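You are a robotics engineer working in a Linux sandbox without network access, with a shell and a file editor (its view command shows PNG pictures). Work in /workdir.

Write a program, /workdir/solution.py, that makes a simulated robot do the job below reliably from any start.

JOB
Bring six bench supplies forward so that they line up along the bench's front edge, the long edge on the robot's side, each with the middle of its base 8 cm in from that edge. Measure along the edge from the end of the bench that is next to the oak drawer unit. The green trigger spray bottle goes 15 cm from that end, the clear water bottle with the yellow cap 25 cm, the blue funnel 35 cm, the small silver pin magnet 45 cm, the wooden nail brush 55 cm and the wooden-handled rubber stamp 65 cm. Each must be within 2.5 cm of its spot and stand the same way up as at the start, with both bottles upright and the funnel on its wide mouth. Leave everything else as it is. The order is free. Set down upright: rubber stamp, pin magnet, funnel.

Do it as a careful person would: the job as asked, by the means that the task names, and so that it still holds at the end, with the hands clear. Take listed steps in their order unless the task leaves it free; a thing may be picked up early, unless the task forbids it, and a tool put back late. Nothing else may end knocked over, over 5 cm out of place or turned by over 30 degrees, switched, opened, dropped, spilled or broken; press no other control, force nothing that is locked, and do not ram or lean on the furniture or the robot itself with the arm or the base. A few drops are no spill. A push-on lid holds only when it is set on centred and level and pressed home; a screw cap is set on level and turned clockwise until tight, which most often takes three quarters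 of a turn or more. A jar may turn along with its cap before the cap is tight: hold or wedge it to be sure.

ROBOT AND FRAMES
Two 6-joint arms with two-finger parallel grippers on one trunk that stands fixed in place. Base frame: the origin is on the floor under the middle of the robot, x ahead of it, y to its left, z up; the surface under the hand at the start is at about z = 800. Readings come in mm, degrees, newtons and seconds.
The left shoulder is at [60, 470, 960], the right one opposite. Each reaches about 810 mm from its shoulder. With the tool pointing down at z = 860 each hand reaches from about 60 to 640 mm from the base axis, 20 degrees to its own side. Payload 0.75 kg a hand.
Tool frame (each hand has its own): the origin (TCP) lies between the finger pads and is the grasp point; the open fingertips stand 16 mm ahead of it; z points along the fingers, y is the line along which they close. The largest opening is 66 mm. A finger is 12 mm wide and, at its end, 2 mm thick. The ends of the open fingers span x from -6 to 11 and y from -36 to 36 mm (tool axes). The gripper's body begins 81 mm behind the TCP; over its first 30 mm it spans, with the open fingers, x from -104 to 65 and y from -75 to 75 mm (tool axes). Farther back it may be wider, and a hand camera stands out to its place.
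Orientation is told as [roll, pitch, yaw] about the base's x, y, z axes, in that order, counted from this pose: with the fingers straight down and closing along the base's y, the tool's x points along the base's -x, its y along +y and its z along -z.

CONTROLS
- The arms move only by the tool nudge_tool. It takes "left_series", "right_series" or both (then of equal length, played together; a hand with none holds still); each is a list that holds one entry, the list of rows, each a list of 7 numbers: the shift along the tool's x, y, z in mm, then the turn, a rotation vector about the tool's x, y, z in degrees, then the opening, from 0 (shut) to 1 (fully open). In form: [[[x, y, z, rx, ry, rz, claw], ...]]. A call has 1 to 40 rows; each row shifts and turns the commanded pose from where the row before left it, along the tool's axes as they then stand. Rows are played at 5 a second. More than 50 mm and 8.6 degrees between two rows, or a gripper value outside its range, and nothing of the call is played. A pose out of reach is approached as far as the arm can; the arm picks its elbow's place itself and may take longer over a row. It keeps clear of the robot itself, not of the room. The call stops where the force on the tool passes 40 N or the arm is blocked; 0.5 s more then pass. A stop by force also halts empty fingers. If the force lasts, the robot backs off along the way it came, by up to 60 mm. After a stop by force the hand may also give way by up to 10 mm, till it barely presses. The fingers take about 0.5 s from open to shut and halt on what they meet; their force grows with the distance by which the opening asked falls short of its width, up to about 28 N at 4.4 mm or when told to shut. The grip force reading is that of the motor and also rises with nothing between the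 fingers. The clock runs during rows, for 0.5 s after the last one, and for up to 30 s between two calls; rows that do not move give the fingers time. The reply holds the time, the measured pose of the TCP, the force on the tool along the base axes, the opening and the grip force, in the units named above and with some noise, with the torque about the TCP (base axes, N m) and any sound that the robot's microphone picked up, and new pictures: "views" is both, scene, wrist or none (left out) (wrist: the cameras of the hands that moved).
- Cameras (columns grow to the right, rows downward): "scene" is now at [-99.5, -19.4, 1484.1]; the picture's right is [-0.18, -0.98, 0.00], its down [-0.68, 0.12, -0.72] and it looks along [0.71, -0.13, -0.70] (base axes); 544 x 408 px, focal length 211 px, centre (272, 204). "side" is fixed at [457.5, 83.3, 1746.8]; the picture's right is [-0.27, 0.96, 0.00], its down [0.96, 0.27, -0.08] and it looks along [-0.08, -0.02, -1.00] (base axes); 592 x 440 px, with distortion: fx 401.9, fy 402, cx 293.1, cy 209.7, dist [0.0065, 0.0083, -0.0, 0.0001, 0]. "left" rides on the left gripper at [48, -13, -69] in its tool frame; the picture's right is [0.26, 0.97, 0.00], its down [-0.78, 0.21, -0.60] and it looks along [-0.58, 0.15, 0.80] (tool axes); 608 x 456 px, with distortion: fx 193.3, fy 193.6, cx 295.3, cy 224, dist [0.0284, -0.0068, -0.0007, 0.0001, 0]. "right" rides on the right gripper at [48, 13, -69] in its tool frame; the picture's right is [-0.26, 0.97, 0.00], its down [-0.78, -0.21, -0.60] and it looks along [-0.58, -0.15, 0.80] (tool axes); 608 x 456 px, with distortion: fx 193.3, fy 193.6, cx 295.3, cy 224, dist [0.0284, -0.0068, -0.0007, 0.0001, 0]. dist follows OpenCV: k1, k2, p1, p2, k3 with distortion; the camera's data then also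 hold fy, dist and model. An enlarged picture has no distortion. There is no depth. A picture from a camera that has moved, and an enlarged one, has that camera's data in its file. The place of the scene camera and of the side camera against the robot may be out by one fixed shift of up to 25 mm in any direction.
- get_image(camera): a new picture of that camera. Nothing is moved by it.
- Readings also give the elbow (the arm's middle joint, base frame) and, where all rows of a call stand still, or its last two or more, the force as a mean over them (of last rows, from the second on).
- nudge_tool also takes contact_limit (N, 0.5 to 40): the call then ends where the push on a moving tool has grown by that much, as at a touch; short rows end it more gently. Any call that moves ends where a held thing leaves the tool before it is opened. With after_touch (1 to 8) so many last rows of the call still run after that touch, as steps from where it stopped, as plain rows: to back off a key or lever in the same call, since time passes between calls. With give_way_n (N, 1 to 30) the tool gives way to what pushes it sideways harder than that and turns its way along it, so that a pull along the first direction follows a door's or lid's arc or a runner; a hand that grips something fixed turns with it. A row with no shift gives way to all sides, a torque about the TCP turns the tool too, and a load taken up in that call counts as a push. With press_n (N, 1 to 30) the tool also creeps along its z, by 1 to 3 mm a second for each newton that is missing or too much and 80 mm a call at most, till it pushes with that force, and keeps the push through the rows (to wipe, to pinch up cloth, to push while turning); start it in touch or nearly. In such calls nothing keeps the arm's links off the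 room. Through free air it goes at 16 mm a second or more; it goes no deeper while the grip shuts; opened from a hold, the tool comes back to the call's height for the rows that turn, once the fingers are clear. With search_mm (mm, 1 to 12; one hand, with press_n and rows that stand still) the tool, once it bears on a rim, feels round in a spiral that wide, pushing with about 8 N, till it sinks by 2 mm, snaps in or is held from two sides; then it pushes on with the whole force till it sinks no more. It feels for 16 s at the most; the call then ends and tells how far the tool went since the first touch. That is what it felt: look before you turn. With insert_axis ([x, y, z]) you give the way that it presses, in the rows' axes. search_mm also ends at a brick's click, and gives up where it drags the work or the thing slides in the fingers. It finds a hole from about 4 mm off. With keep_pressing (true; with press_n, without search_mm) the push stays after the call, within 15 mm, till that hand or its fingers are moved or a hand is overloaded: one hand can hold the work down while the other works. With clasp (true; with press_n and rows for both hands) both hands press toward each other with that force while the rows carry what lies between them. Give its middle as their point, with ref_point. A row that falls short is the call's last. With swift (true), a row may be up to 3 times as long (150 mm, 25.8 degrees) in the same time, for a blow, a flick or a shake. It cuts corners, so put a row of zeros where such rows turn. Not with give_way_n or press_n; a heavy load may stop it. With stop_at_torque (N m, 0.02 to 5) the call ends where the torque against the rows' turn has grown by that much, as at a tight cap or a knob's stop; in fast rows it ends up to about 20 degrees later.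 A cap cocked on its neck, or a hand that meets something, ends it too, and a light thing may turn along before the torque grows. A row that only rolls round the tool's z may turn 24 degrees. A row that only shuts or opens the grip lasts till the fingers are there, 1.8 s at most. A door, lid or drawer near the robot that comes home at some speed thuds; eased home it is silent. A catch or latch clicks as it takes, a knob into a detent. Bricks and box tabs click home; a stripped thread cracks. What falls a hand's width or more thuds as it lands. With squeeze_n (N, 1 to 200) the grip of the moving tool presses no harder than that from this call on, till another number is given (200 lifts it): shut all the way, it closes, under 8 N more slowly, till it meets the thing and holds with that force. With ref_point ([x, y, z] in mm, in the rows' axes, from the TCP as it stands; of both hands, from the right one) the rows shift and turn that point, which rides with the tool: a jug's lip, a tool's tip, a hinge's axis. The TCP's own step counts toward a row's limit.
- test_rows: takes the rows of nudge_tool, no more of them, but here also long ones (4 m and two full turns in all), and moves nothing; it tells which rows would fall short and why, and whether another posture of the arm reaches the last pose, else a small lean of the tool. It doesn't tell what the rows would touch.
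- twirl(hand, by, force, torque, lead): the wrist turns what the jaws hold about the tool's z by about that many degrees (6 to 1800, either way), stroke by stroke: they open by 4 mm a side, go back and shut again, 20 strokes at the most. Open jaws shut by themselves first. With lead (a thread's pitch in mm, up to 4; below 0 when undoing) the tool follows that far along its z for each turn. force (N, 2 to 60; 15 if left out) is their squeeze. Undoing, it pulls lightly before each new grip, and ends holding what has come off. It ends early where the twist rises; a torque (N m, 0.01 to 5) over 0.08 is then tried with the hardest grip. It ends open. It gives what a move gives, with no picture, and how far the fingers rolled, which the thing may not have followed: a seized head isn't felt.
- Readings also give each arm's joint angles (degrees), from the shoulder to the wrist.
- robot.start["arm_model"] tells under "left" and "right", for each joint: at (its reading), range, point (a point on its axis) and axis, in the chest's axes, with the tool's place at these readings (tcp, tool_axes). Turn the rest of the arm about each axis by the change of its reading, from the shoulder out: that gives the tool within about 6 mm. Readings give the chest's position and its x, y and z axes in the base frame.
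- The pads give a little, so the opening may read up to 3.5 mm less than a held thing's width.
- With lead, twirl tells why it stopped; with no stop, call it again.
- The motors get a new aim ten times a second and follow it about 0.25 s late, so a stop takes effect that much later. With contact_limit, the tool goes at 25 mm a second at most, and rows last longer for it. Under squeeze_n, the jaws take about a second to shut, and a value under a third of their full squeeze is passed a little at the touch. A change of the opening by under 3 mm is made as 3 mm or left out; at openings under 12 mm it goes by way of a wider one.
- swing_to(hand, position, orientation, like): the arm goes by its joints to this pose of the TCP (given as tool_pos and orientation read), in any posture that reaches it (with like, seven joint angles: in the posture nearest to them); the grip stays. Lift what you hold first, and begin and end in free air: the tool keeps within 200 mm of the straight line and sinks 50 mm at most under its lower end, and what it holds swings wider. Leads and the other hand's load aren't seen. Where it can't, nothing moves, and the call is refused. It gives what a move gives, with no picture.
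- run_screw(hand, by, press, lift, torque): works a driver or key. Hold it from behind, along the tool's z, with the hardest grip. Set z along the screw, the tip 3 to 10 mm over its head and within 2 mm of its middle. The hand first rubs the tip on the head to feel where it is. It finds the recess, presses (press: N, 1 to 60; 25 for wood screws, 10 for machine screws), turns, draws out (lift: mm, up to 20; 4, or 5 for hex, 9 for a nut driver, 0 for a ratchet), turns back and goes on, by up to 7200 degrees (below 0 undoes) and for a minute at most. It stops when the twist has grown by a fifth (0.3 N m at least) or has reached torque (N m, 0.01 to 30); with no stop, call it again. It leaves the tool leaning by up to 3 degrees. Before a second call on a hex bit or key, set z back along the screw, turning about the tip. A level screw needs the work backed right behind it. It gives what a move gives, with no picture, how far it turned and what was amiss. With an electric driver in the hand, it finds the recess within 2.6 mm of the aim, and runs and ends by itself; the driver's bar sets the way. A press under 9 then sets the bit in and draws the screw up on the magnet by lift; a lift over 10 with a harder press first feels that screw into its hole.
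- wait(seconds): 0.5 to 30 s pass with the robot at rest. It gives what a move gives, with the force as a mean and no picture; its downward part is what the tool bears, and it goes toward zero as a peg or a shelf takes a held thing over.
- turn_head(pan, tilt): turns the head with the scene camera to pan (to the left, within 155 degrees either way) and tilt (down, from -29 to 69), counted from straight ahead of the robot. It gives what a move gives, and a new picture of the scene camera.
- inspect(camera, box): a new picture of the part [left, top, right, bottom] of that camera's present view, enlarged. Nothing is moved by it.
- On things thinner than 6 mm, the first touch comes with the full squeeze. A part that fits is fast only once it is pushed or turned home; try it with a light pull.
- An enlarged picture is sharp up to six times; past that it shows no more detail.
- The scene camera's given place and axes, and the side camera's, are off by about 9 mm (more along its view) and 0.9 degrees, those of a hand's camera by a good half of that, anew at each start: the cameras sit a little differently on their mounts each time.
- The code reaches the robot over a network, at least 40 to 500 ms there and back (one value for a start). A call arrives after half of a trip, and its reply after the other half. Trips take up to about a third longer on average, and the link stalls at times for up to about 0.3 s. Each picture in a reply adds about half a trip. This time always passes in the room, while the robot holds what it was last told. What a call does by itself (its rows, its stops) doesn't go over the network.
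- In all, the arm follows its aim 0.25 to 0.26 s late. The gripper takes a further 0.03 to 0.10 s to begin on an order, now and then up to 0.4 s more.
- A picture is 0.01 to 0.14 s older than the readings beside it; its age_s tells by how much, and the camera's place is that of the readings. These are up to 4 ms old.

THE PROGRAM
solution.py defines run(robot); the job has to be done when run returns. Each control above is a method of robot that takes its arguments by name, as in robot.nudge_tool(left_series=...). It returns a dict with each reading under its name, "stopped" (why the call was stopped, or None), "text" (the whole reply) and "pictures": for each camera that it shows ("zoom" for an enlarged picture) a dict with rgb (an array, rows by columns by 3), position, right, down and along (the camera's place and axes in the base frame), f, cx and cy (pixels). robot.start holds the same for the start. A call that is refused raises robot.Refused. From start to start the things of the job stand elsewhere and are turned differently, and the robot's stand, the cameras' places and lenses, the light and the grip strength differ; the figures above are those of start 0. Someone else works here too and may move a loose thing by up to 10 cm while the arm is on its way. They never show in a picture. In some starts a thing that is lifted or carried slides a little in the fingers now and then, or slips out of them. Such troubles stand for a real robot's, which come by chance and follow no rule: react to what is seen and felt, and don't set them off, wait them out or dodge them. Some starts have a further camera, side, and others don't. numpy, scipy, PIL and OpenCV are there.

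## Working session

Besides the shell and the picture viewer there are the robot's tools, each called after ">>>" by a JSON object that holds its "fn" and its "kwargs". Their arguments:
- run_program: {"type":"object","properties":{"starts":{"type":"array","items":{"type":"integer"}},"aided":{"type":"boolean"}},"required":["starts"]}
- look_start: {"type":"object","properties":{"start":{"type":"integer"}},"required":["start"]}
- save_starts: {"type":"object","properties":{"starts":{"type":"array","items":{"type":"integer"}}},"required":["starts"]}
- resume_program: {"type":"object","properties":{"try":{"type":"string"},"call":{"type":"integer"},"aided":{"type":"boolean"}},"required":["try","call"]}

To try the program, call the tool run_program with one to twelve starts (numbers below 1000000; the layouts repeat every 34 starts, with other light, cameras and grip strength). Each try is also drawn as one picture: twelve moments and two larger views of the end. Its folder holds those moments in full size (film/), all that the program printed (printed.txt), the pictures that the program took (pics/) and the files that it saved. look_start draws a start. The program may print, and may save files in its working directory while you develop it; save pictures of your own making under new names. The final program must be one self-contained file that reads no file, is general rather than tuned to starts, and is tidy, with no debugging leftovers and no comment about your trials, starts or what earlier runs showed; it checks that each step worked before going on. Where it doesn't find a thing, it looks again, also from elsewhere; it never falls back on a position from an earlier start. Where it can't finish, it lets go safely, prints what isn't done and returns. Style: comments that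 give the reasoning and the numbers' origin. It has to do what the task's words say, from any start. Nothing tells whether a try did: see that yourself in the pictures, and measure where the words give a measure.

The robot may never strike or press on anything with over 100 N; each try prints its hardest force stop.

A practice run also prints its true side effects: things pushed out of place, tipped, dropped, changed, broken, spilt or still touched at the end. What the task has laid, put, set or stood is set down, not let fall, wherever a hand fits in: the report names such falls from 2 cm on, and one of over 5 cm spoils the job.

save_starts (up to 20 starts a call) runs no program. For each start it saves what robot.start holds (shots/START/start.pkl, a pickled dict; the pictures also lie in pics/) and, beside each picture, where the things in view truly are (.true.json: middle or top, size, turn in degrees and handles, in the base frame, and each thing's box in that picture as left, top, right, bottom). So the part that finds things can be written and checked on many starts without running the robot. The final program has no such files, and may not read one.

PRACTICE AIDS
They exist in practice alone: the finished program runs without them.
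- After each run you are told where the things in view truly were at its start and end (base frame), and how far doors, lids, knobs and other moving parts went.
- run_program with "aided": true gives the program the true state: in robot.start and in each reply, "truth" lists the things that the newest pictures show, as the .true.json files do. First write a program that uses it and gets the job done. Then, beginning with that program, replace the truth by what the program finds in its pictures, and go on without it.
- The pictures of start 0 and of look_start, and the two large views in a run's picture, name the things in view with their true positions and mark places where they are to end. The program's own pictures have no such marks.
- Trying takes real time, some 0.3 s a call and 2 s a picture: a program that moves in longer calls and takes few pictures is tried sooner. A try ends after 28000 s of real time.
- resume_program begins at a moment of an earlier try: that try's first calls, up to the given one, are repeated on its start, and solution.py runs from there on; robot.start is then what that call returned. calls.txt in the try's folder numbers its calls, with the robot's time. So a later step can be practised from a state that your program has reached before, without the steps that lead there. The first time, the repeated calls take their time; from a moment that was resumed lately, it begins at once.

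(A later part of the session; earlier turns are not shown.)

```bash
cd /workdir && ls && wc -l src/*.py && cat src/p0.py && cat build.py ed.py src/dev.py
```

```text
build.py
dv.py
ed.py
exp_head.py
kin.py
lg.py
lib.py
mos.py
mv.py
o1.txt
o2.txt
par.json
pics
runs
shots
shp.py
sm.sh
solution.py
src
st.sh
start0
t1.py
t10.py
t11.py
t12.py
t13.py
t14.py
t15.py
t16.py
t17.py
t18.py
t19.py
t2.py
t20.py
t21.py
t22.py
t3.py
t4.py
t5.py
t6.py
t7.py
t8.py
t9.py
tbl.py
v
vis0.py
vis1.py
   76 src/dev.py
  217 src/p0.py
  393 src/p1.py
  269 src/p2.py
  282 src/p3.py
  274 src/p4.py
 1511 total
"""Line up six bench supplies along the front edge of the bench.

The head camera maps the bench: outlines of simple solid models are fitted to enlarged
pictures.  The same fit, in a hand's own camera, tells where that hand truly is, which the
joint readings give only to some degrees.  A planner chooses the order, the hand and the lean of
each grip.  Every step is checked, and after every move the bench is mapped anew.

Units are mm, degrees and N.  Rotation vectors inside fits are in radians.
"""
import collections
import itertools

import cv2
import numpy as np
from scipy.linalg import block_diag
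from scipy.spatial import ConvexHull, cKDTree
from scipy.spatial.transform import Rotation

TOP = 800.0                     # the bench top; the map takes it as exact
UP = np.array([0.0, 0.0, 1.0])
EDGE_IN = 80.0                  # from the task: every base this far in from the front edge


class Trouble(Exception):
    """A step did not work; the hand has to let go, withdraw and look again."""


class Stopped(Trouble):
    """The robot has cut a move short."""


# ------------------------------------------------------------------ rotations

def about(axis, degrees):
    """Rotation matrices about the x, y or z axis (0, 1, 2), for an angle or an array of them."""
    a = np.radians(np.asarray(degrees, float))
    i, j = (axis + 1) % 3, (axis + 2) % 3
    R = np.zeros(a.shape + (3, 3))
    R[..., axis, axis] = 1
    R[..., i, i] = R[..., j, j] = np.cos(a)
    R[..., j, i], R[..., i, j] = np.sin(a), -np.sin(a)
    return R


def turn(vector):
    return Rotation.from_rotvec(vector).as_matrix()


def vector_of(R):
    return Rotation.from_matrix(R).as_rotvec()


def flip(R):
    return np.swapaxes(R, -1, -2)


def wrap(degrees):
    return (degrees + 180) % 360 - 180


def ramp(x, zero, one):
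    return np.clip((x - zero) / (one - zero), 0, 1)


def spread(mm, degrees):
    """Covariance of a pose from the deviations of its place and of its turn, per axis."""
    return np.diag(np.r_[np.ones(3) * mm, np.radians(np.ones(3) * degrees)] ** 2) + 1e-12 * np.eye(6)


# ------------------------------------------------------------------ the things
# Each thing is a list of (colour, points) whose convex hulls make up its solid, with the origin
# in the middle of its base.  The sizes were measured on enlarged pictures of the things.

def rings(*levels, n=24, power=2.0):
    """Level rings (z, radius[, radius along y[, middle's x]]); a higher power squares them."""
    t = np.arange(n) * 2 * np.pi / n
    k = (abs(np.cos(t)) ** power + abs(np.sin(t)) ** power) ** (-1 / power)
    points = []
    for z, rx, *more in levels:
        ry, x = (more + [0])[:2] if more else (rx, 0)
        points.append(np.c_[x + rx * k * np.cos(t), ry * k * np.sin(t), np.full(n, z)])
    return np.vstack(points)


def slab(*corners):
    """A solid that is symmetric in y, from its corners (x, half width, z)."""
    return np.array([(x, side * w, z) for x, w, z in corners for side in (-1, 1)], float)


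def thin(points, cell):
    return points[np.unique(np.round(points / cell), axis=0, return_index=True)[1]]


def skin(parts, cell=10.0):
    """Points about a cell apart on the surface of a solid, for judging clearances."""
    points = []
    for _, corners in parts:
        for triangle in corners[ConvexHull(corners).simplices]:
            n = int(np.ptp(triangle, axis=0).max() / (cell / 2)) + 1
            mix = np.array([(i, j, n - i - j) for i in range(n + 1) for j in range(n + 1 - i)]) / n
            points.append(mix @ triangle)
    return thin(np.vstack(points), cell)


class Kind:
    """What is known of one of the six things, and how it is gripped.

    parts: the solid; the first part is searched for by its colour, a part with none only hides.
    along: its spot, from the end of the bench.   period: the turn after which it looks the same.
    height, width: of the gripped place, on its axis.   flat: gripped on the faces across its y.
    least: the credit that a find needs, between what the thing and what look-alikes earn.
    """

    def __init__(self, name, along, period, height, width, parts, flat=False, heavy=False, least=0.5):
        self.name, self.along, self.period, self.height, self.width = name, along, period, height, width
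        self.parts, self.flat, self.heavy, self.least = parts, flat, heavy, least
        self.skin = skin(parts)
        self.opening = min(width + 30, 62)      # 12 to 15 mm of play for each finger
        self.squeeze = 28 if heavy else 20      # a full bottle needs the whole grip force


# The spots are the task's, except that the funnel (115 mm across) and the water bottle (64 mm)
# would stand only 10 mm apart there: they and their neighbours give way by up to 6 of the 25 mm
# allowed.  The spray bottle is held by its head, well behind the trigger, and the magnet so high
# that the fingertips stay above its wider base.
KINDS = [
    Kind("spray bottle", along=150 - 5, period=360, height=208, width=25, flat=True, heavy=True, parts=[
        ("green", np.vstack([rings((0, 38, 24), (10, 40, 26), (80, 40, 26), n=32, power=2.5),
                             rings((100, 33, 23), (137, 14, 13))])),
        ("green", rings((137, 13), (163, 13), n=16)),
        ("orange", rings((163, 16.5), (181, 16.5))),
        ("orange", rings((181, 11), (196, 11), n=16)),
        ("white", slab((-45, 11, 204), (-45, 9, 226), (-12, 12, 195), (15, 12, 193), (24, 9, 224), (32, 12, 211))),
        ("white", slab((15, 12, 193), (32, 12, 211), (39, 11, 188), (33, 11, 184))),
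        ("orange", slab((-59, 7.5, 208), (-59, 7.5, 223), (-45, 7.5, 208), (-45, 7.5, 223))),
        ("orange", slab((-47, 7, 178), (-40, 7, 178), (-44, 7, 201), (-35, 7, 201))),
        ("orange", slab((-47, 7, 178), (-40, 7, 178), (-44, 7, 157), (-40, 7, 157)))]),
    Kind("water bottle", along=250 - 6, period=0, height=207, width=32, heavy=True, parts=[
        ("yellow", rings((198, 15.8), (215, 15.8), (217, 14))),
        ("clear", rings((0, 28), (14, 31.5), (128, 32.5), (158, 24), (198, 11)))]),
    Kind("funnel", along=350 + 6, period=360, height=100, width=15, parts=[
        ("blue", rings((0, 57.2), (5, 57.2), (71.5, 8.7), n=36)),
        ("blue", rings((71.5, 8.7), (125, 5.9), n=16)),
        ("blue", rings((0, 16, 10, 61.5), (2, 16, 10, 61.5), n=12))]),
    Kind("rubber stamp", along=650, period=180, height=60, width=32, parts=[
        ("wood", rings((37.5, 7.8), (52.6, 14.1), (61.2, 16.2), (69.4, 14.2), (75, 9.5), (78, 3))),
        ("wood", rings((15, 7.8), (37.5, 7.8), n=16)),
        ("wood", rings((5, 31, 15.5), (15, 31, 15.5), n=48, power=14)),
        (None, rings((0, 29, 14), (5, 29, 14), n=16, power=14))]),
    Kind("nail brush", along=550, period=180, height=25, width=36, flat=True, least=0.72, parts=[
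        ("wood", rings((16.3, 47.2, 18), (31.4, 47.2, 18), (34, 46, 15.7), n=48, power=6)),
        (None, rings((0, 41, 13), (16.3, 41, 13), n=16, power=6))]),
    Kind("pin magnet", along=450 + 3, period=0, height=28, width=15, least=0.6, parts=[
        ("steel", rings((3, 10.8), (4.5, 10.8), (8.5, 4.2))),
        ("steel", rings((22.5, 6.5), (24, 7.5), (26, 7.5))),
        (None, rings((0, 10), (3, 10))),        # its upright sides mirror the bench
        (None, rings((8.5, 4), (22.5, 4), n=12))]),
]

# The bench top, from its near corner by the drawer unit: x runs inward, y along the front edge.
# It comes in squares along those two edges, so that a camera above it sees some of them whole.
BENCH = [("top", np.array([(x + i, y + j, 0.0) for i in (0, 160) for j in (0, 160)]))
         for x in range(0, 640, 160) for y in range(0, 960, 160) if x * y == 0]
PLATE = 36.0            # its thickness

# One finger in the tool's axes, y counted from its pad: the wedge at its end, whose straight edges
# were measured in the hand's camera, and the bulk behind it, which only hides things.
FINGER = [
    ("finger", np.array([(7.2, 0, 16), (-2.7, 0, 16), (27.4, 6.6, -55), (-27, 6.6, -55),
                         (17, 20.9, -31.9), (-12, 20.9, -31.9)])),
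    (None, np.array([(x, y, z) for y, z in ((19, -27), (33, -31), (40, -45), (32, -62), (5, -62))
                     for x in (-22, 3 - 0.45 * z)]))]


class Body:
    """A solid, a camera or a hand at a pose in the map."""

    def __init__(self, p, R, parts=(), kind=None):
        self.p, self.R, self.kind = np.array(p, float), np.array(R, float), kind
        self.parts = kind.parts if kind else parts

    def copy(self):
        return Body(self.p, self.R, self.parts, self.kind)

    def place(self, points):
        return points @ self.R.T + self.p

    def carry(self, rider):
        """A body that is given in this one's axes, in the map's."""
        return Body(self.place(rider.p), self.R @ rider.R, rider.parts, rider.kind)

    def own_axes(self, other):
        """A body of the map, in this one's axes."""
        return Body((other.p - self.p) @ self.R, self.R.T @ other.R, other.parts, other.kind)

    def offset_from(self, other):
        return np.r_[self.p - other.p, vector_of(self.R @ other.R.T)]

    @property
    def yaw(self):
        return np.degrees(np.arctan2(self.R[1, 0] - self.R[0, 1], self.R[0, 0] + self.R[1, 1]))

    @property
    def lean(self):
        return np.degrees(np.arccos(np.clip(self.R[2, 2], -1, 1)))

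    @property
    def points(self):
        return self.place(self.kind.skin)


ORIGIN = Body(np.zeros(3), np.eye(3))


def fingers(opening):
    return [Body([0, side * opening / 2, 0], np.diag([1, side, 1]), FINGER) for side in (1, -1)]

import sys,glob
s=''.join(open(f).read() for f in sorted(glob.glob('src/p[0-9].py')))
open('lib.py','w').write(s)
if len(sys.argv)>1: open('solution.py','w').write(s+(open('src/dev.py').read() if sys.argv[1]=='dev' else ''))
def sub(f,a,b,c=1):
    f='src/%s.py'%f if '.' not in f else f
    s=open(f).read();assert a in s,(f,a);open(f,'w').write(s.replace(a,b,c))
def between(f,a,b,new):
    f='src/%s.py'%f if '.' not in f else f
    s=open(f).read();i=s.index(a);j=s.index(b,i);open(f,'w').write(s[:i]+new+s[j:])


# ================================================================== development hooks
import pickle, time, traceback
_LOG, _TXT, _TRUTH = [], [], {}
_TN = {'trigger spray bottle':'spray bottle','water bottle':'water bottle','funnel':'funnel','nail brush':'nail brush','rubber stamp':'rubber stamp','steel pin magnet':'pin magnet'}
np.set_printoptions(precision=1, suppress=True, linewidth=200)
def _say(*a):
    _TXT.append(' '.join(str(x) for x in a))
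    with open(_OUT, 'a') as f: f.write(_TXT[-1] + '\n')
_OUT = 'dev.txt'
def _slim(r):
    r = dict(r); r.pop('arm_model', None)
    if r.get('pictures'):
        r['pictures'] = {k: dict(p, rgb=None) for k, p in r['pictures'].items()}
    return r
class _Spy:
    def __init__(s, robot): s.robot, s.start, s.Refused = robot, robot.start, robot.Refused; _LOG.append(('start', {}, _slim(robot.start))); s.t = 0
    def __getattr__(s, name):
        def call(**kw):
            r = getattr(s.robot, name)(**kw); _LOG.append((name, kw, _slim(r))); s.t = r.get('time', s.t)
            for t in r.get('truth') or []: _TRUTH[_TN.get(t['name'], t['name'])] = t
            if r.get('stopped') or 'out of reach' in r['text'] or 'sound' in r['text']: _say('!! call', len(_LOG) - 1, r.get('stopped'), [l for l in r['text'].split('\n') if 'reach' in l or 'sound' in l])
            return r
        return call
def _wrap(cls, name, after=None, before=None):
    f = getattr(cls, name)
    def g(self, *a, **k):
        st = before(self, *a, **k) if before else None
        try: out = f(self, *a, **k)
        except Trouble as e: _say('   TROUBLE in', name, e); raise
        if after: after(self, st, out, *a, **k)
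        return out
    setattr(cls, name, g)
def _true(name):
    t, b = _TRUTH.get(name), _TRUTH.get('laminate bench')
    if t and b: return np.array(t['centre'][:2]) + about(2, t['yaw'])[:2, 0] * {'funnel': -10, 'spray bottle': 9.5}.get(name, 0) - np.array(b['centre'][:2]) + [540, 1100]
def _surveyed(job, st, out, *a):
    txt = []
    for k in KINDS:
        t = job.things.get(k)
        if t is None: txt.append(k.name[:5] + ' MISSING'); continue
        l = job.bench.own_axes(t).p[:2]; tr = _true(k.name)
        txt.append('%s %s%s' % (k.name[:5], l.round().astype(int), '' if tr is None else ' e%s' % (l - tr).round().astype(int)))
    _say('survey@%d' % (len(_LOG) - 1), ' '.join(txt), 'clutter', len(job.clutter))
def _looked(job, st, view, arm, target=None, first=False):
    d = arm.tool.offset_from(st[0]); T = target or None
    bs = job.bodies(); sh = [agreement(view, bs, b) for b in bs]
    _say('  look@%d' % (len(_LOG) - 1), arm.side[0], 'd', d[:3], np.degrees(d[3:]), 'agree', ' '.join('%.1f' % s if n > 10 else '-' for s, n in sh),
         ('target d%s cr%.2f' % ((T.p - st[1])[:2], credit(view, job.bodies(T), T))) if T else '',
         ('held d%s lean%.1f z%.1f w%.1f true %s' % (arm.held.p - st[1], arm.tool.carry(arm.held).lean, arm.tool.carry(arm.held).p[2] - TOP, arm.width, _held(job, arm))) if arm.held else '')
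    _VIEWS.append((len(_LOG) - 1, view.carrier.p, view.carrier.R, arm.mount.p, arm.mount.R, arm.width, [(b.kind and b.kind.name, b.p, b.R) for b in bs], arm.held and (arm.held.kind.name, arm.held.p, arm.held.R), arm.q))
def _held(job, arm):
    n = arm.held.kind.name; t = _TRUTH.get(n)
    if t and _true(n) is not None: return 'e%s z%.1f lean%s' % (job.bench.own_axes(arm.tool.carry(arm.held)).p[:2] - _true(n), t['foot_top_z'][0] - TOP, t['tilt'])
_VIEWS = []
_wrap(Job, 'survey', _surveyed)
_wrap(Job, 'look', _looked, lambda job, arm, target=None, first=False: (arm.tool, (target or arm.held or ORIGIN).p.copy()))
_wrap(Job, 'carry_out', None, lambda job, m: _say('MOVE@%d t%.0f' % (len(_LOG) - 1, job.robot.t), m.thing.kind.name, m.arm.side, m.grip, '->', m.way_over[-1], 'cost %.1f' % m.cost))
_wrap(Job, 'take', lambda job, st, out, m: _say('  gripped w', m.arm.width, 'miss', m.arm.tool.p - m.arm.pose[:3]))
_wrap(Job, 'set_down', lambda job, st, out, arm: _say('  down@%d' % (len(_LOG) - 1), 'z %.1f' % (arm.tool.carry(arm.held).points[:, 2].min() - TOP), 'calls', len(_LOG) - st), lambda job, arm: len(_LOG))
_wrap(Arm, 'find_mount', lambda arm, st, out: _say('mount', arm.side, arm.mount.offset_from(st) * [1, 1, 1, 57, 57, 57]), lambda arm: arm.mount.copy())
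_wrap(Arm, 'settle', lambda arm, st, out, w: _say('     settle %.1f: %.1f -> %.1f in %d' % (w, st[0], arm.miss(), len(_LOG) - st[1])) if len(_LOG) > st[1] else None, lambda arm, w: (arm.miss(), len(_LOG)))
_DRIVES = []
_wrap(Arm, 'drive', lambda arm, st, out, path, learn=True: out and _DRIVES.append((len(_LOG) - 1, arm.side, st, path, arm.q, joints_for(arm.shoulder, arm.command.p, arm.command.R)[0], arm.sense.copy(), arm.held and arm.held.kind.name, learn)), lambda arm, *a, **k: arm.q)
_run = run
def run(robot):
    import resource
    try: resource.setrlimit(resource.RLIMIT_DATA, (1500 << 20,) * 2)
    except Exception as e: _say('no limit', e)
    spy = _Spy(robot); t0 = time.time()
    try: _run(spy)
    except Exception: _say(traceback.format_exc()); print(traceback.format_exc()[-400:])
    finally:
        _say('END t', spy.t, 'calls', len(_LOG), 'real %.0f' % (time.time() - t0), 'rss', resource.getrusage(0).ru_maxrss >> 10)
        pickle.dump((_LOG, _VIEWS), open('log.pkl', 'wb')); pickle.dump(_DRIVES, open('drives.pkl', 'wb'))
```

```bash
cd /workdir && cat src/p2.py
```

```text
# ------------------------------------------------------------------ the arms
# A pose of a hand is (x, y, z, heading, tilt) in the map: the fingers lean forward from straight
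# down by the tilt, toward the heading, and always close along a level line.

# The links, as the robot's arm model gives them; the upper arm is cranked by 60 mm.
UPPER, CRANK, FORE, HAND = np.hypot(300, 60), np.degrees(np.arctan2(60, 300)), 300.0, 200.0
FULL_OPENING = 66.0


def axes_of(poses):
    return about(2, poses[..., 3]) @ about(1, 180 - poses[..., 4])


def chain(shoulder, q):
    """The tool's place and axes at joint angles q, and a point and the axis of each joint."""
    q = np.moveaxis(q, -1, 0)
    swing = about(2, q[0])
    elbow = shoulder + UPPER * (swing @ about(1, q[1] + CRANK))[..., 2]
    fore = swing @ about(1, q[1] + q[2])
    wrist = elbow + FORE * fore[..., 2]
    rolled = fore @ about(2, q[3])
    R = rolled @ about(1, q[4]) @ about(2, q[5])
    points = np.stack(np.broadcast_arrays(shoulder, shoulder, elbow, wrist, wrist, wrist), -2)
    axes = np.stack([swing[..., 2], swing[..., 1], swing[..., 1], fore[..., 2], rolled[..., 1], R[..., 2]], -2)
    return wrist + HAND * R[..., 2], R, points, axes


def joints_for(shoulder, p, R):
    """The joint angles (elbow up) for poses of the tool, and the wrist's way from the shoulder."""
    wrist = p - HAND * R[..., 2] - shoulder
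    stretch = np.linalg.norm(wrist, axis=-1)
    d = np.clip(stretch, 50, UPPER + FORE - 1)
    swing = np.degrees(np.arctan2(wrist[..., 1], wrist[..., 0]))
    line = np.degrees(np.arccos(wrist[..., 2] / stretch))
    upper = line - np.degrees(np.arccos((UPPER ** 2 + d ** 2 - FORE ** 2) / (2 * UPPER * d))) - CRANK
    fore = line + np.degrees(np.arccos((FORE ** 2 + d ** 2 - UPPER ** 2) / (2 * FORE * d)))
    M = flip(about(2, swing) @ about(1, fore)) @ R
    hand = np.degrees([np.arctan2(M[..., 1, 2], M[..., 0, 2]), np.arccos(np.clip(M[..., 2, 2], -1, 1)),
                       np.arctan2(M[..., 2, 1], -M[..., 2, 0])])
    return np.stack([swing, upper, fore - upper, *hand], -1), stretch


class Misreading:
    """A Kalman filter for how far a hand truly lies from where its motors are read.

    Its state is an offset of each joint, of the tool on its wrist and of the map against the
    base, and a rest that belongs to the posture of the last look and fades away from it.  The
    deviations follow the robot's description: some millimetres, and 2 to 6 degrees.
    """

    REST = spread(3, 0.7)

    def __init__(self, shoulder):
        self.shoulder, self.last, self.state = shoulder, np.zeros(6), np.zeros(24)
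        self.covariance = block_diag(np.eye(6) * np.radians(1.5) ** 2, spread(3, 3), spread(12, 0.7), self.REST)

    def likeness(self, q):
        return np.exp(-np.linalg.norm(q - self.last, axis=-1) / 80)

    def effects(self, q):
        """The shift and turn of the tool for each entry of the state."""
        p, R, points, axes = chain(self.shoulder, q)
        H = np.zeros(p.shape[:-1] + (6, 24))
        H[..., :3, :6], H[..., 3:, :6] = flip(np.cross(axes, p[..., None, :] - points)), flip(axes)
        H[..., :3, 6:9] = H[..., 3:, 9:12] = R
        H[..., 12:18] = np.eye(6)
        H[..., :3, 15:18] = flip(np.cross(np.eye(3), p[..., None, :] - [450, 0, TOP]))
        H[..., 18:] = np.eye(6) * self.likeness(q)[..., None, None]
        return H

    def error(self, q):
        e = self.effects(q) @ self.state
        return e[..., :3], turn(e[..., 3:])

    def come_to(self, q):
        """Moves the rest to the posture q; returns the covariance of the tool's pose there."""
        kept = self.likeness(q)
        fade = np.r_[np.ones(18), np.full(6, kept)]
        self.last, self.state = q, self.state * fade
        self.covariance = self.covariance * np.outer(fade, fade)
        self.covariance[18:, 18:] += (1 - kept ** 2) * self.REST + spread(0.7, 0.15)
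        H = self.effects(q)
        return H @ self.covariance @ H.T

    def learn(self, correction, remaining):
        """Takes in a fit that began with the covariance from come_to."""
        H = self.effects(self.last)
        before = H @ self.covariance @ H.T
        gain = self.covariance @ H.T @ np.linalg.inv(before)
        self.state = self.state + gain @ correction
        self.covariance = self.covariance - gain @ (before - remaining) @ gain.T


class Arm:
    """Moves one hand to poses of the map, in spite of soft joints and misread poses."""

    def __init__(self, robot, side):
        self.robot, self.side, self.outward = robot, side, 1 if side == "left" else -1
        self.shoulder = np.array([60.0, 470.0 * self.outward, 960.0])
        self.misreading = Misreading(self.shoulder)
        self.read(robot.start)
        self.sense, self.more_lag = np.zeros(6, int), np.zeros((2, 6))
        # At the start, shoulder and elbow hang about 0.3 degrees below their command.
        self.command = Body(*chain(self.shoulder, self.q - [0, 0.3, 0.3, 0, 0, 0])[:2])
        self.opening = FULL_OPENING
        self.stiff_from = 550.0     # the stretch at which the friction may read as the robot's 40 N
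        self.pose = np.r_[self.as_read(robot.start).p, 0, 0]
        self.mount = self.as_read(robot.start).own_axes(camera_of(robot.start["pictures"][side]))
        # Out here the arm hides nothing from the head, and its camera faces the wall.
        self.rest = np.array([430, 440 * self.outward, 1180, -8 * self.outward, 58.0])
        self.held = None        # the thing in the fingers, in the tool's axes

    def as_read(self, reply):
        R = Rotation.from_euler("xyz", reply[self.side + "_orientation"], degrees=True).as_matrix()
        return Body(reply[self.side + "_tool_pos"], R * [-1, 1, -1])

    def read(self, reply):
        tool = self.as_read(reply)
        (self.q, self.stretch), self.width = joints_for(self.shoulder, tool.p, tool.R), reply[self.side + "_width"]

    @property
    def tool(self):
        """Where the tool is believed to be."""
        p, R = chain(self.shoulder, self.q)[:2]
        shift, twist = self.misreading.error(self.q)
        return Body(p + shift, twist @ R)

    def true_pose(self):
        tool = self.tool
        heading = np.degrees(np.arctan2(-tool.R[0, 1], tool.R[1, 1]))
        forward = about(2, heading)[:, 0] @ tool.R[:, 2]
        return np.r_[tool.p, self.pose[3] + wrap(heading - self.pose[3]), np.degrees(np.arctan2(forward, -tool.R[2, 2]))]

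    def joints(self, poses, rounds=3):
        """The readings at which the tool truly has these poses, and the wrist's stretch."""
        p, R = poses[..., :3], axes_of(poses)
        q, stretch = joints_for(self.shoulder, p, R)
        for _ in range(rounds):
            shift, twist = self.misreading.error(q)
            q, stretch = joints_for(self.shoulder, p - shift, flip(twist) @ R)
        return q, stretch

    def play(self, rows, views="none", **options):
        """Plays rows of shifts and turns; raises Trouble if they are cut short."""
        for first in range(0, len(rows), 40):
            series = [[*map(float, row), self.opening / FULL_OPENING] for row in rows[first:first + 40]]
            reply = self.robot.nudge_tool(**{self.side + "_series": [series]}, views=views, **options)
            self.read(reply)
            if reply["stopped"] or "out of reach" in reply["text"]:
                self.command = self.as_read(reply)      # the robot goes on from where it has got to
                raise Stopped(f"the {self.side} arm stopped ({reply['stopped'] or 'out of reach'})")
        return reply

    def lag(self, q):
        """Reading less command of each joint, in degrees, after it has turned as self.sense tells.

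        Friction stops a joint short and the weight pulls it down, the shoulder the more the
        farther the arm reaches out.  The numbers are this arm's usual ones, backward and forward.
        """
        reach = np.linalg.norm((chain(self.shoulder, q)[2][3] - self.shoulder)[:2]) / 500
        load = float(self.held is not None and self.held.kind.heavy)
        usual = np.array([[0.15, 2.5 * reach + 0.6 * load, 0.6 + 0.25 * load, 0.1, 0.4, 0.2],
                          [-0.05, 0.6 * reach - 0.65, -0.2 + 0.25 * load, -0.1, 0.0, -0.1]])
        return (usual + self.more_lag)[self.sense, np.arange(6)]

    def in_turns(self, path):
        """The same way, with shoulder and elbow taking turns where the arm is nearly straight.

        There the friction of each reads as up to 30 N along the arm.  When they turn against each
        other the two add up and the robot stops in free air; when they turn alike they cancel.
        So the hand first rises by up to 15 mm on both joints, and then sinks back to its way.
        """
        steps = []
        for before, q in zip([self.q, *path], path):
            shoulder, elbow = (q - before)[1:3]
            stretch = np.linalg.norm(chain(self.shoulder, before)[2][3] - self.shoulder)
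            if shoulder * elbow >= 0 or stretch < self.stiff_from + 30 * (elbow < 0):      # the weight helps outward
                steps.append(q)
                continue
            ends = np.linspace(before, q, 2 + int(abs(shoulder) / 1.2))
            for a, b in zip(ends, ends[1:]):
                risen = (a + b) / 2
                R = chain(self.shoulder, risen)[1]
                risen[1:3] = np.minimum(a, b)[1:3] - [0.1, 0.3]
                wrist = chain(self.shoulder, risen)[2][3]
                steps += [joints_for(self.shoulder, wrist + HAND * R[:, 2], R)[0]] * 2 + [b] * 2
        return steps

    def drive(self, path, learn=True):
        """Runs through joint readings, one a row, with each joint's command ahead by its lag.

        Returns False if friction has stopped the stretched arm; it is then more careful next time.
        """
        self.more_lag *= np.exp(-abs(path[-1] - self.q).max() / 30)    # it was learned for this posture
        path = self.in_turns(path)
        rows, asked = [], np.zeros(6, bool)
        for before, q in zip([self.q, *path], path):
            moving = abs(q - before) > 0.01
            self.sense, asked = np.where(moving, q > before, self.sense).astype(int), asked | moving
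            command = Body(*chain(self.shoulder, q - self.lag(q))[:2])
            step, self.command = self.command.own_axes(command), command
            twist = vector_of(step.R)
            n = 1 + int(max(np.linalg.norm(step.p) / 48, np.degrees(np.linalg.norm(twist)) / 8.3))
            rows += [[*(step.p @ turn(twist * k / n) / n), *np.degrees(twist / n)] for k in range(n)]
        try:
            self.play(rows + [np.zeros(6)])
        except Stopped as stop:
            if self.stretch < 500 or "force" not in str(stop):
                raise
            self.stiff_from = min(self.stiff_from, self.stretch) - 20
            return False
        if learn:
            self.more_lag[self.sense, np.arange(6)] += asked * (self.q - path[-1])
            self.more_lag = self.more_lag.clip(-2, 2)
        return True

    def timed(self, poses, pace):
        """Joint readings along poses, at most pace mm a row, with a gentle start and end."""
        q = self.joints(poses)[0]
        q += np.linspace(1, 0, len(q))[:, None] * (self.q - q[0])
        rows = np.maximum(np.linalg.norm(np.diff(poses[:, :3], axis=0), axis=1) / pace,
                          abs(np.diff(q, axis=0) * [1, 1.5, 1.5, 1, 1, 1]).max(1) / (1.5 + pace / 7))
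        clock = np.r_[0, np.cumsum(rows + 1e-6)]
        speed = np.r_[0.3, 0.7, np.ones(max(int(clock[-1]) - 1, 0)), 0.7, 0.3]
        ticks = np.cumsum(speed) / speed.sum() * clock[-1]
        return np.array([np.interp(ticks, clock, joint) for joint in q.T]).T

    def follow(self, poses, pace, learn=True):
        """Goes through poses; where friction has stopped it, it goes on from there."""
        self.pose = poses[-1].copy()
        for _ in range(3):
            if self.drive(self.timed(poses, pace), learn):
                return
            poses = poses[np.linalg.norm(poses[:-1, :3] - self.tool.p, axis=1).argmin():]
        raise Trouble(f"the {self.side} arm is stopped again and again")

    def go(self, pose, pace, learn=True):
        self.follow(np.linspace(self.pose, pose, 12), pace, learn)

    def miss(self):
        return np.linalg.norm(self.tool.p - self.pose[:3])

    def settle(self, within):
        """Nudges the joints that friction has left short till the tool is that near its pose."""
        for _ in range(5):
            gap = self.joints(self.pose)[0] - self.q
            if self.miss() < within and abs(gap[3:]).max() < 2:
                break
            levers = np.radians([550, 550, 450, 150, 200, 60])     # mm at the tool for a degree
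            gap[abs(gap) * levers < within / 2.5] = 0
            if not self.drive(self.q + np.outer([0.5, 1], gap)):
                break

    def open_to(self, opening, **options):
        self.opening = opening
        self.play([np.zeros(6)] * 3, **options)

    def picture(self):
        return self.play([np.zeros(6)], "wrist")["pictures"][self.side]

    def find_mount(self):
        """Corrects the camera's place on the hand by where it sees the fingers, open and shut."""
        scenes = []
        for opening in (0.0, FULL_OPENING / 2, FULL_OPENING):
            self.open_to(opening)
            scenes.append((View(self.picture(), self.mount), fingers(self.width)))
        fit(scenes, {self.mount: spread(4, 0.6)}, (30, 24, 18, 13, 9, 6, 4, 3, 3))
```

```bash
cd /workdir && cat src/p4.py
```

```text
# ------------------------------------------------------------------ the job

# Corners of the room in which the arms can work, with the height of a bottle at its far side.
WORKROOM = np.array([(190, -440, TOP), (190, 520, TOP), (780, 560, TOP), (780, -420, TOP),
                     (720, -330, TOP + 230), (720, 150, TOP + 230)])
# Poses of the left hand, above the bottles, from which its camera overlooks the bench.
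OUTLOOKS = np.array([(400, 210, 1105, -30, 25), (540, 380, 1105, -35, 35), (430, 40, 1105, -20, 35)], float)
GOOD_ENOUGH = 15.0      # from the aimed spot: 25 allowed, less 6 given way, less the map's error
MOST_MOVES, MOST_FAILURES = 25, 6       # in all, and for one thing


class Job:
    def __init__(self, robot):
        self.robot = robot
        self.arms = [Arm(robot, "left"), Arm(robot, "right")]
        self.bench, self.things, self.bare, self.clutter = None, {}, {}, np.zeros((1, 3))
        self.failures = {kind: [] for kind in KINDS}        # the grips of moves that were given up
        self.plain = None       # the head camera's whole view, at the place that the robot tells
        self.head = None        # that camera in the map

    # -------------------------------------------------------------- the head's map

    def bodies(self, *without):
        return [self.bench] + [thing for thing in self.things.values() if thing not in without]

    def enlarged(self, camera, plain, points, zoom):
        """One picture of points that a plain view shows, from tiles that overlap a little."""
        pixels = plain.project(points)[0].clip(0, plain.size)
        tile, low = plain.size // zoom, pixels.min(0)
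        counts = np.ceil((pixels.max(0) - low - 4) / (tile - 4)).clip(1).astype(int)
        low = np.minimum(low, plain.size - 4 - counts * (tile - 4)).clip(0).astype(int)
        corners = [low + (tile - 4) * step for step in np.ndindex(*counts)]
        return stitch([self.robot.inspect(camera=camera, box=[*corner.tolist(), *(corner + tile).tolist()])["pictures"]["zoom"]
                       for corner in corners])

    def head_view(self, zoom):
        return View(self.enlarged("scene", self.plain, WORKROOM, zoom), self.head)

    def first_survey(self):
        """Finds the bench; the known sizes of the things then correct the head camera's place."""
        for pan in (5, -15, 25):
            picture = self.robot.turn_head(pan=pan, tilt=48)["pictures"]["scene"]
            self.plain, self.head = View(picture, camera_of(picture)), camera_of(picture)
            view = self.head_view(4)
            self.bench = find_bench(view)
            if self.bench and agreement(view, [self.bench], self.bench)[0] > 0.4:
                break
        else:
            raise Trouble("the bench's corner by the drawer unit was not found")
        for _ in range(2):      # what a misplaced camera has let slip is found the second time
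            self.things = find_things(view, self.bench, KINDS, [])
            loose = {body: spread([30, 30, 0], [0, 0, 20]) for body in self.bodies()}
            fit([(view, self.bodies())], {self.head: spread(15, 0.7), **loose}, (8, 6, 4, 3, 3),
                expected={self.head: camera_of(picture)})
        self.survey(view)

    def search(self, view, kinds):
        known = [thing for kind, thing in self.things.items() if kind not in kinds]
        self.things.update(find_things(view, self.bench, kinds, known))

    def survey(self, view=None):
        """Brings the map up to date, with both arms at rest."""
        view = view or self.head_view(4)
        doubtful = [kind for kind in KINDS if kind not in self.things]
        for kind, thing in list(self.things.items()):
            seen, earned = refit(view, self.bodies(thing), thing, 14, spread([6, 6, 0], [0, 0, 10]))
            if earned > 0.45:
                self.things[kind] = seen
                continue
            doubtful.append(kind)
            if filling(view, self.bodies(), thing)[1] > 0.5:       # gone, not merely hidden
                del self.things[kind]
        self.search(view, [kind for kind in KINDS if kind in doubtful])
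        self.bare = {kind: filling(view, self.bodies(), thing)[1] for kind, thing in self.things.items()}
        self.clutter = find_clutter(view, self.bench, self.bodies()[1:])

    def check_still(self):
        """Raises Trouble if bare bench shows where a thing stood.  An arm can only hide it."""
        view = self.head_view(2)
        for kind, thing in self.things.items():
            if filling(view, self.bodies(), thing)[1] > self.bare.get(kind, 1) + 0.4:
                raise Trouble(f"the {kind.name} has been moved")

    # -------------------------------------------------------------- the hands' cameras

    def look(self, arm, target=None, first=False):
        """Finds the hand in the map, and with it the target or the thing held.  Returns the view."""
        picture = arm.picture()
        riders = fingers(arm.width)
        if arm.held:
            self.check_grip(arm)
            fit([(View(picture, arm.mount, riders=[arm.mount.own_axes(rider) for rider in riders]), [arm.held])],
                {arm.held: spread([3, 1, 3], [1.5, 4, 3])}, (12, 8, 5, 3))
            riders.append(arm.held)
        doubt = arm.misreading.come_to(arm.q)
        believed, bodies = arm.tool, [body.copy() for body in self.bodies(target)] + ([target] if target else [])
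        view = View(picture, arm.tool, arm.mount, riders)
        tool, camera = view.carrier, view.camera
        # At the first look the picture may be shifted and rolled by up to three deviations.
        trials = []
        for roll in np.arange(-9, 10, 3) if first else (0,):
            twist = turn(camera.R[:, 2] * np.radians(roll))
            tool.p, tool.R = camera.p + twist @ (believed.p - camera.p), twist @ believed.R
            trials.append((*best_shift(view, outline(view, bodies), 45 if first else 18), tool.p, tool.R))
        shift, _, tool.p, tool.R = max(trials, key=lambda trial: trial[1])
        loose = {body: spread([3, 3, 0], [0, 0, 4]) for body in bodies[1:]}
        remaining = fit([(view, bodies)], {tool: doubt, **loose}, (14, 10, 7, 5, 3, 3), shift, {tool: believed})
        if target:
            # Someone may have pushed it a little; it is followed if it clearly fits better there.
            earned = credit(view, bodies[:-1], target)
            moved, better = refit(view, bodies[:-1], target, 40, STANDING)
            if better > max(earned + 0.2, 0.5):
                target.p, target.R = moved.p, moved.R
            elif earned < 0.1 or (earned < 0.3 and filling(view, bodies, target)[0] < 0.5):
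                raise Trouble(f"the {target.kind.name} is not where it was")
        arm.misreading.learn(tool.offset_from(believed), remaining[tool])
        return view

    def overlook(self, arm, outlook, first=False):
        """Looks over the bench from above, also for things that the head has not found."""
        arm.go(outlook * [1, arm.outward, 1, arm.outward, 1], 30)
        view = self.look(arm, first=first)
        self.search(view, [kind for kind in KINDS if kind not in self.things])
        arm.go(arm.rest, 30)

    # -------------------------------------------------------------- one move

    def check_grip(self, arm):
        """The pads give by up to 3.5 mm; a grip a little off the planned height adds some more."""
        kind = arm.held.kind
        if not 0.5 * kind.width < arm.width < kind.width + 8:
            raise Trouble(f"the fingers do not hold the {kind.name} as planned ({arm.width:.0f} mm)")

    def take(self, move):
        arm, thing, kind = move.arm, move.thing, move.thing.kind
        arm.open_to(kind.opening)
        descent = max(np.flatnonzero(move.way_in[:, 2] > TOP + 270).max(), 1)
        arm.follow(move.way_in[:descent + 1], 30)
        self.check_still()
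        if descent + 1 < len(move.way_in):
            arm.follow(move.way_in[descent:], 20)
        for distance, within in ((BACK_OFF, 5), (35, 3), (0, 1.5)):
            for _ in range(3):
                arm.go(backed_off(np.r_[thing.p + UP * kind.height, move.grip[3:]], distance), 8)
                arm.settle(within)
                self.look(arm, thing)
                arm.pose = backed_off(np.r_[thing.p + UP * kind.height, move.grip[3:]], distance)
                if arm.miss() < 2 * within + 2:
                    break
            arm.settle(within)
        arm.open_to(0, squeeze_n=kind.squeeze)
        # Closing has centred the thing between the fingers, and turned a flat one into line.
        thing.R = about(2, askew(thing, arm.pose[3])) @ thing.R
        arm.held = arm.tool.own_axes(self.things.pop(kind))
        arm.held.p[1] -= arm.held.place(UP * kind.height)[1]
        self.check_grip(arm)

    def bring(self, move):
        arm = move.arm
        arm.go(np.r_[arm.pose[:2], move.way_over[0, 2:]], 8)
        arm.settle(4)
        self.look(arm)
        self.check_still()
        arm.follow(move.way_over, 18)
        for _ in range(3):
            arm.settle(3)
            self.look(arm)
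            # A thing that has swung in the fingers is tilted back, unless that is within the fit's noise.
            swung = np.degrees(np.arcsin(arm.tool.carry(arm.held).R[:, 2] @ about(2, arm.pose[3])[:, 0]))
            arm.pose[4] += swung * (abs(swung) > 4)
            arm.pose[:3] = move.place + UP * CARRY - axes_of(arm.pose) @ arm.held.p
            if arm.miss() < 6 and abs(swung) <= 4:
                break
            arm.go(arm.pose, 8)
        arm.settle(2)
        self.check_grip(arm)

    def set_down(self, arm):
        """Lowers the thing held till the bench takes it over, so that the soft arm stays behind."""
        height = arm.tool.carry(arm.held).points[:, 2].min() - TOP
        pose = np.r_[arm.pose[:2], arm.tool.p[2] - height, arm.pose[3:]]
        down = -np.eye(5)[2]
        arm.go(pose - 8 * down, 6)
        arm.settle(2)
        for depth in (4, 7, 10, 13):
            arm.go(pose + depth * down, 3, learn=False)
            if arm.tool.p[2] - arm.pose[2] > 4:
                break
        arm.pose[2] = arm.tool.p[2]

    def let_go(self, arm):
        thing = arm.tool.carry(arm.held)
        self.things[thing.kind] = Body([*thing.p[:2], TOP], about(2, thing.yaw), kind=thing.kind)
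        arm.held, arm.opening = None, thing.kind.opening

    def withdraw(self, arm):
        arm.open_to(arm.opening, squeeze_n=200)
        if arm.pose[2] < TOP + 270:
            arm.go(backed_off(arm.pose, BACK_OFF), 10)
        arm.follow(free_route(arm, arm.pose, arm.rest, arm.opening, cloud(self.things.values()))[1], 28)

    def attempt(self, arm, *steps):
        """Does steps till one fails; tells whether all have worked."""
        try:
            for step in steps:
                step()
            return True
        except (Trouble, self.robot.Refused) as trouble:
            print(f"Starting over from here: {trouble}.")
            arm.pose = arm.true_pose()
            return False

    def clear(self, arm):
        """Sets down what the hand holds, wherever that is, and brings the arm to its rest."""
        if arm.held:
            for _ in range(3):
                if arm.width < 3 or self.attempt(arm, lambda: self.set_down(arm)):
                    break
            self.let_go(arm)
        if not any(self.attempt(arm, lambda: self.withdraw(arm)) for _ in range(3)):
            raise Trouble(f"the {arm.side} arm cannot get back to its rest")

    def carry_out(self, move):
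        if not self.attempt(move.arm, lambda: self.take(move), lambda: self.bring(move)):
            self.failures[move.thing.kind].append(move.grip)
        self.clear(move.arm)

    # -------------------------------------------------------------- the whole

    def off_spot(self, thing):
        return np.linalg.norm(thing.p - spot_of(self.bench, thing.kind))

    def unfinished(self):
        return [thing for thing in self.things.values() if self.off_spot(thing) > GOOD_ENOUGH]

    def work(self):
        for arm in self.arms:
            # Up first, above the bottles, and a little toward the shoulder to stay in reach.
            inward = (arm.shoulder - arm.pose[:3])[:2] * 0.04
            arm.go(np.r_[arm.pose[:2] + inward, max(arm.pose[2], TOP + 285), 0, 0], 15)
            arm.go(arm.rest, 30)
            arm.find_mount()
        self.first_survey()
        for arm in self.arms:
            self.overlook(arm, OUTLOOKS[0], first=True)
        outlooks = [(arm, outlook) for outlook in OUTLOOKS[::-1] for arm in self.arms]
        for _ in range(MOST_MOVES):
            wanted = [thing for thing in self.unfinished() if len(self.failures[thing.kind]) < MOST_FAILURES]
            move = Planner(self.arms, self.bench, list(self.things.values()), wanted, self.clutter, self.failures).next_move()
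            if move:
                self.carry_out(move)
                self.survey()
            elif len(self.things) < len(KINDS) and outlooks:
                self.overlook(*outlooks.pop(0))
            else:
                break

    def report(self):
        for kind in KINDS:
            if kind not in self.things:
                print(f"Not done: the {kind.name} was not found standing on the bench.")
            elif self.things[kind] in self.unfinished():
                print(f"Not done: the {kind.name} is {self.off_spot(self.things[kind]):.0f} mm from its spot.")


def run(robot):
    job = Job(robot)
    try:
        job.work()
    except (Trouble, robot.Refused) as trouble:
        print(f"Stopped: {trouble}.")
    job.report()
```

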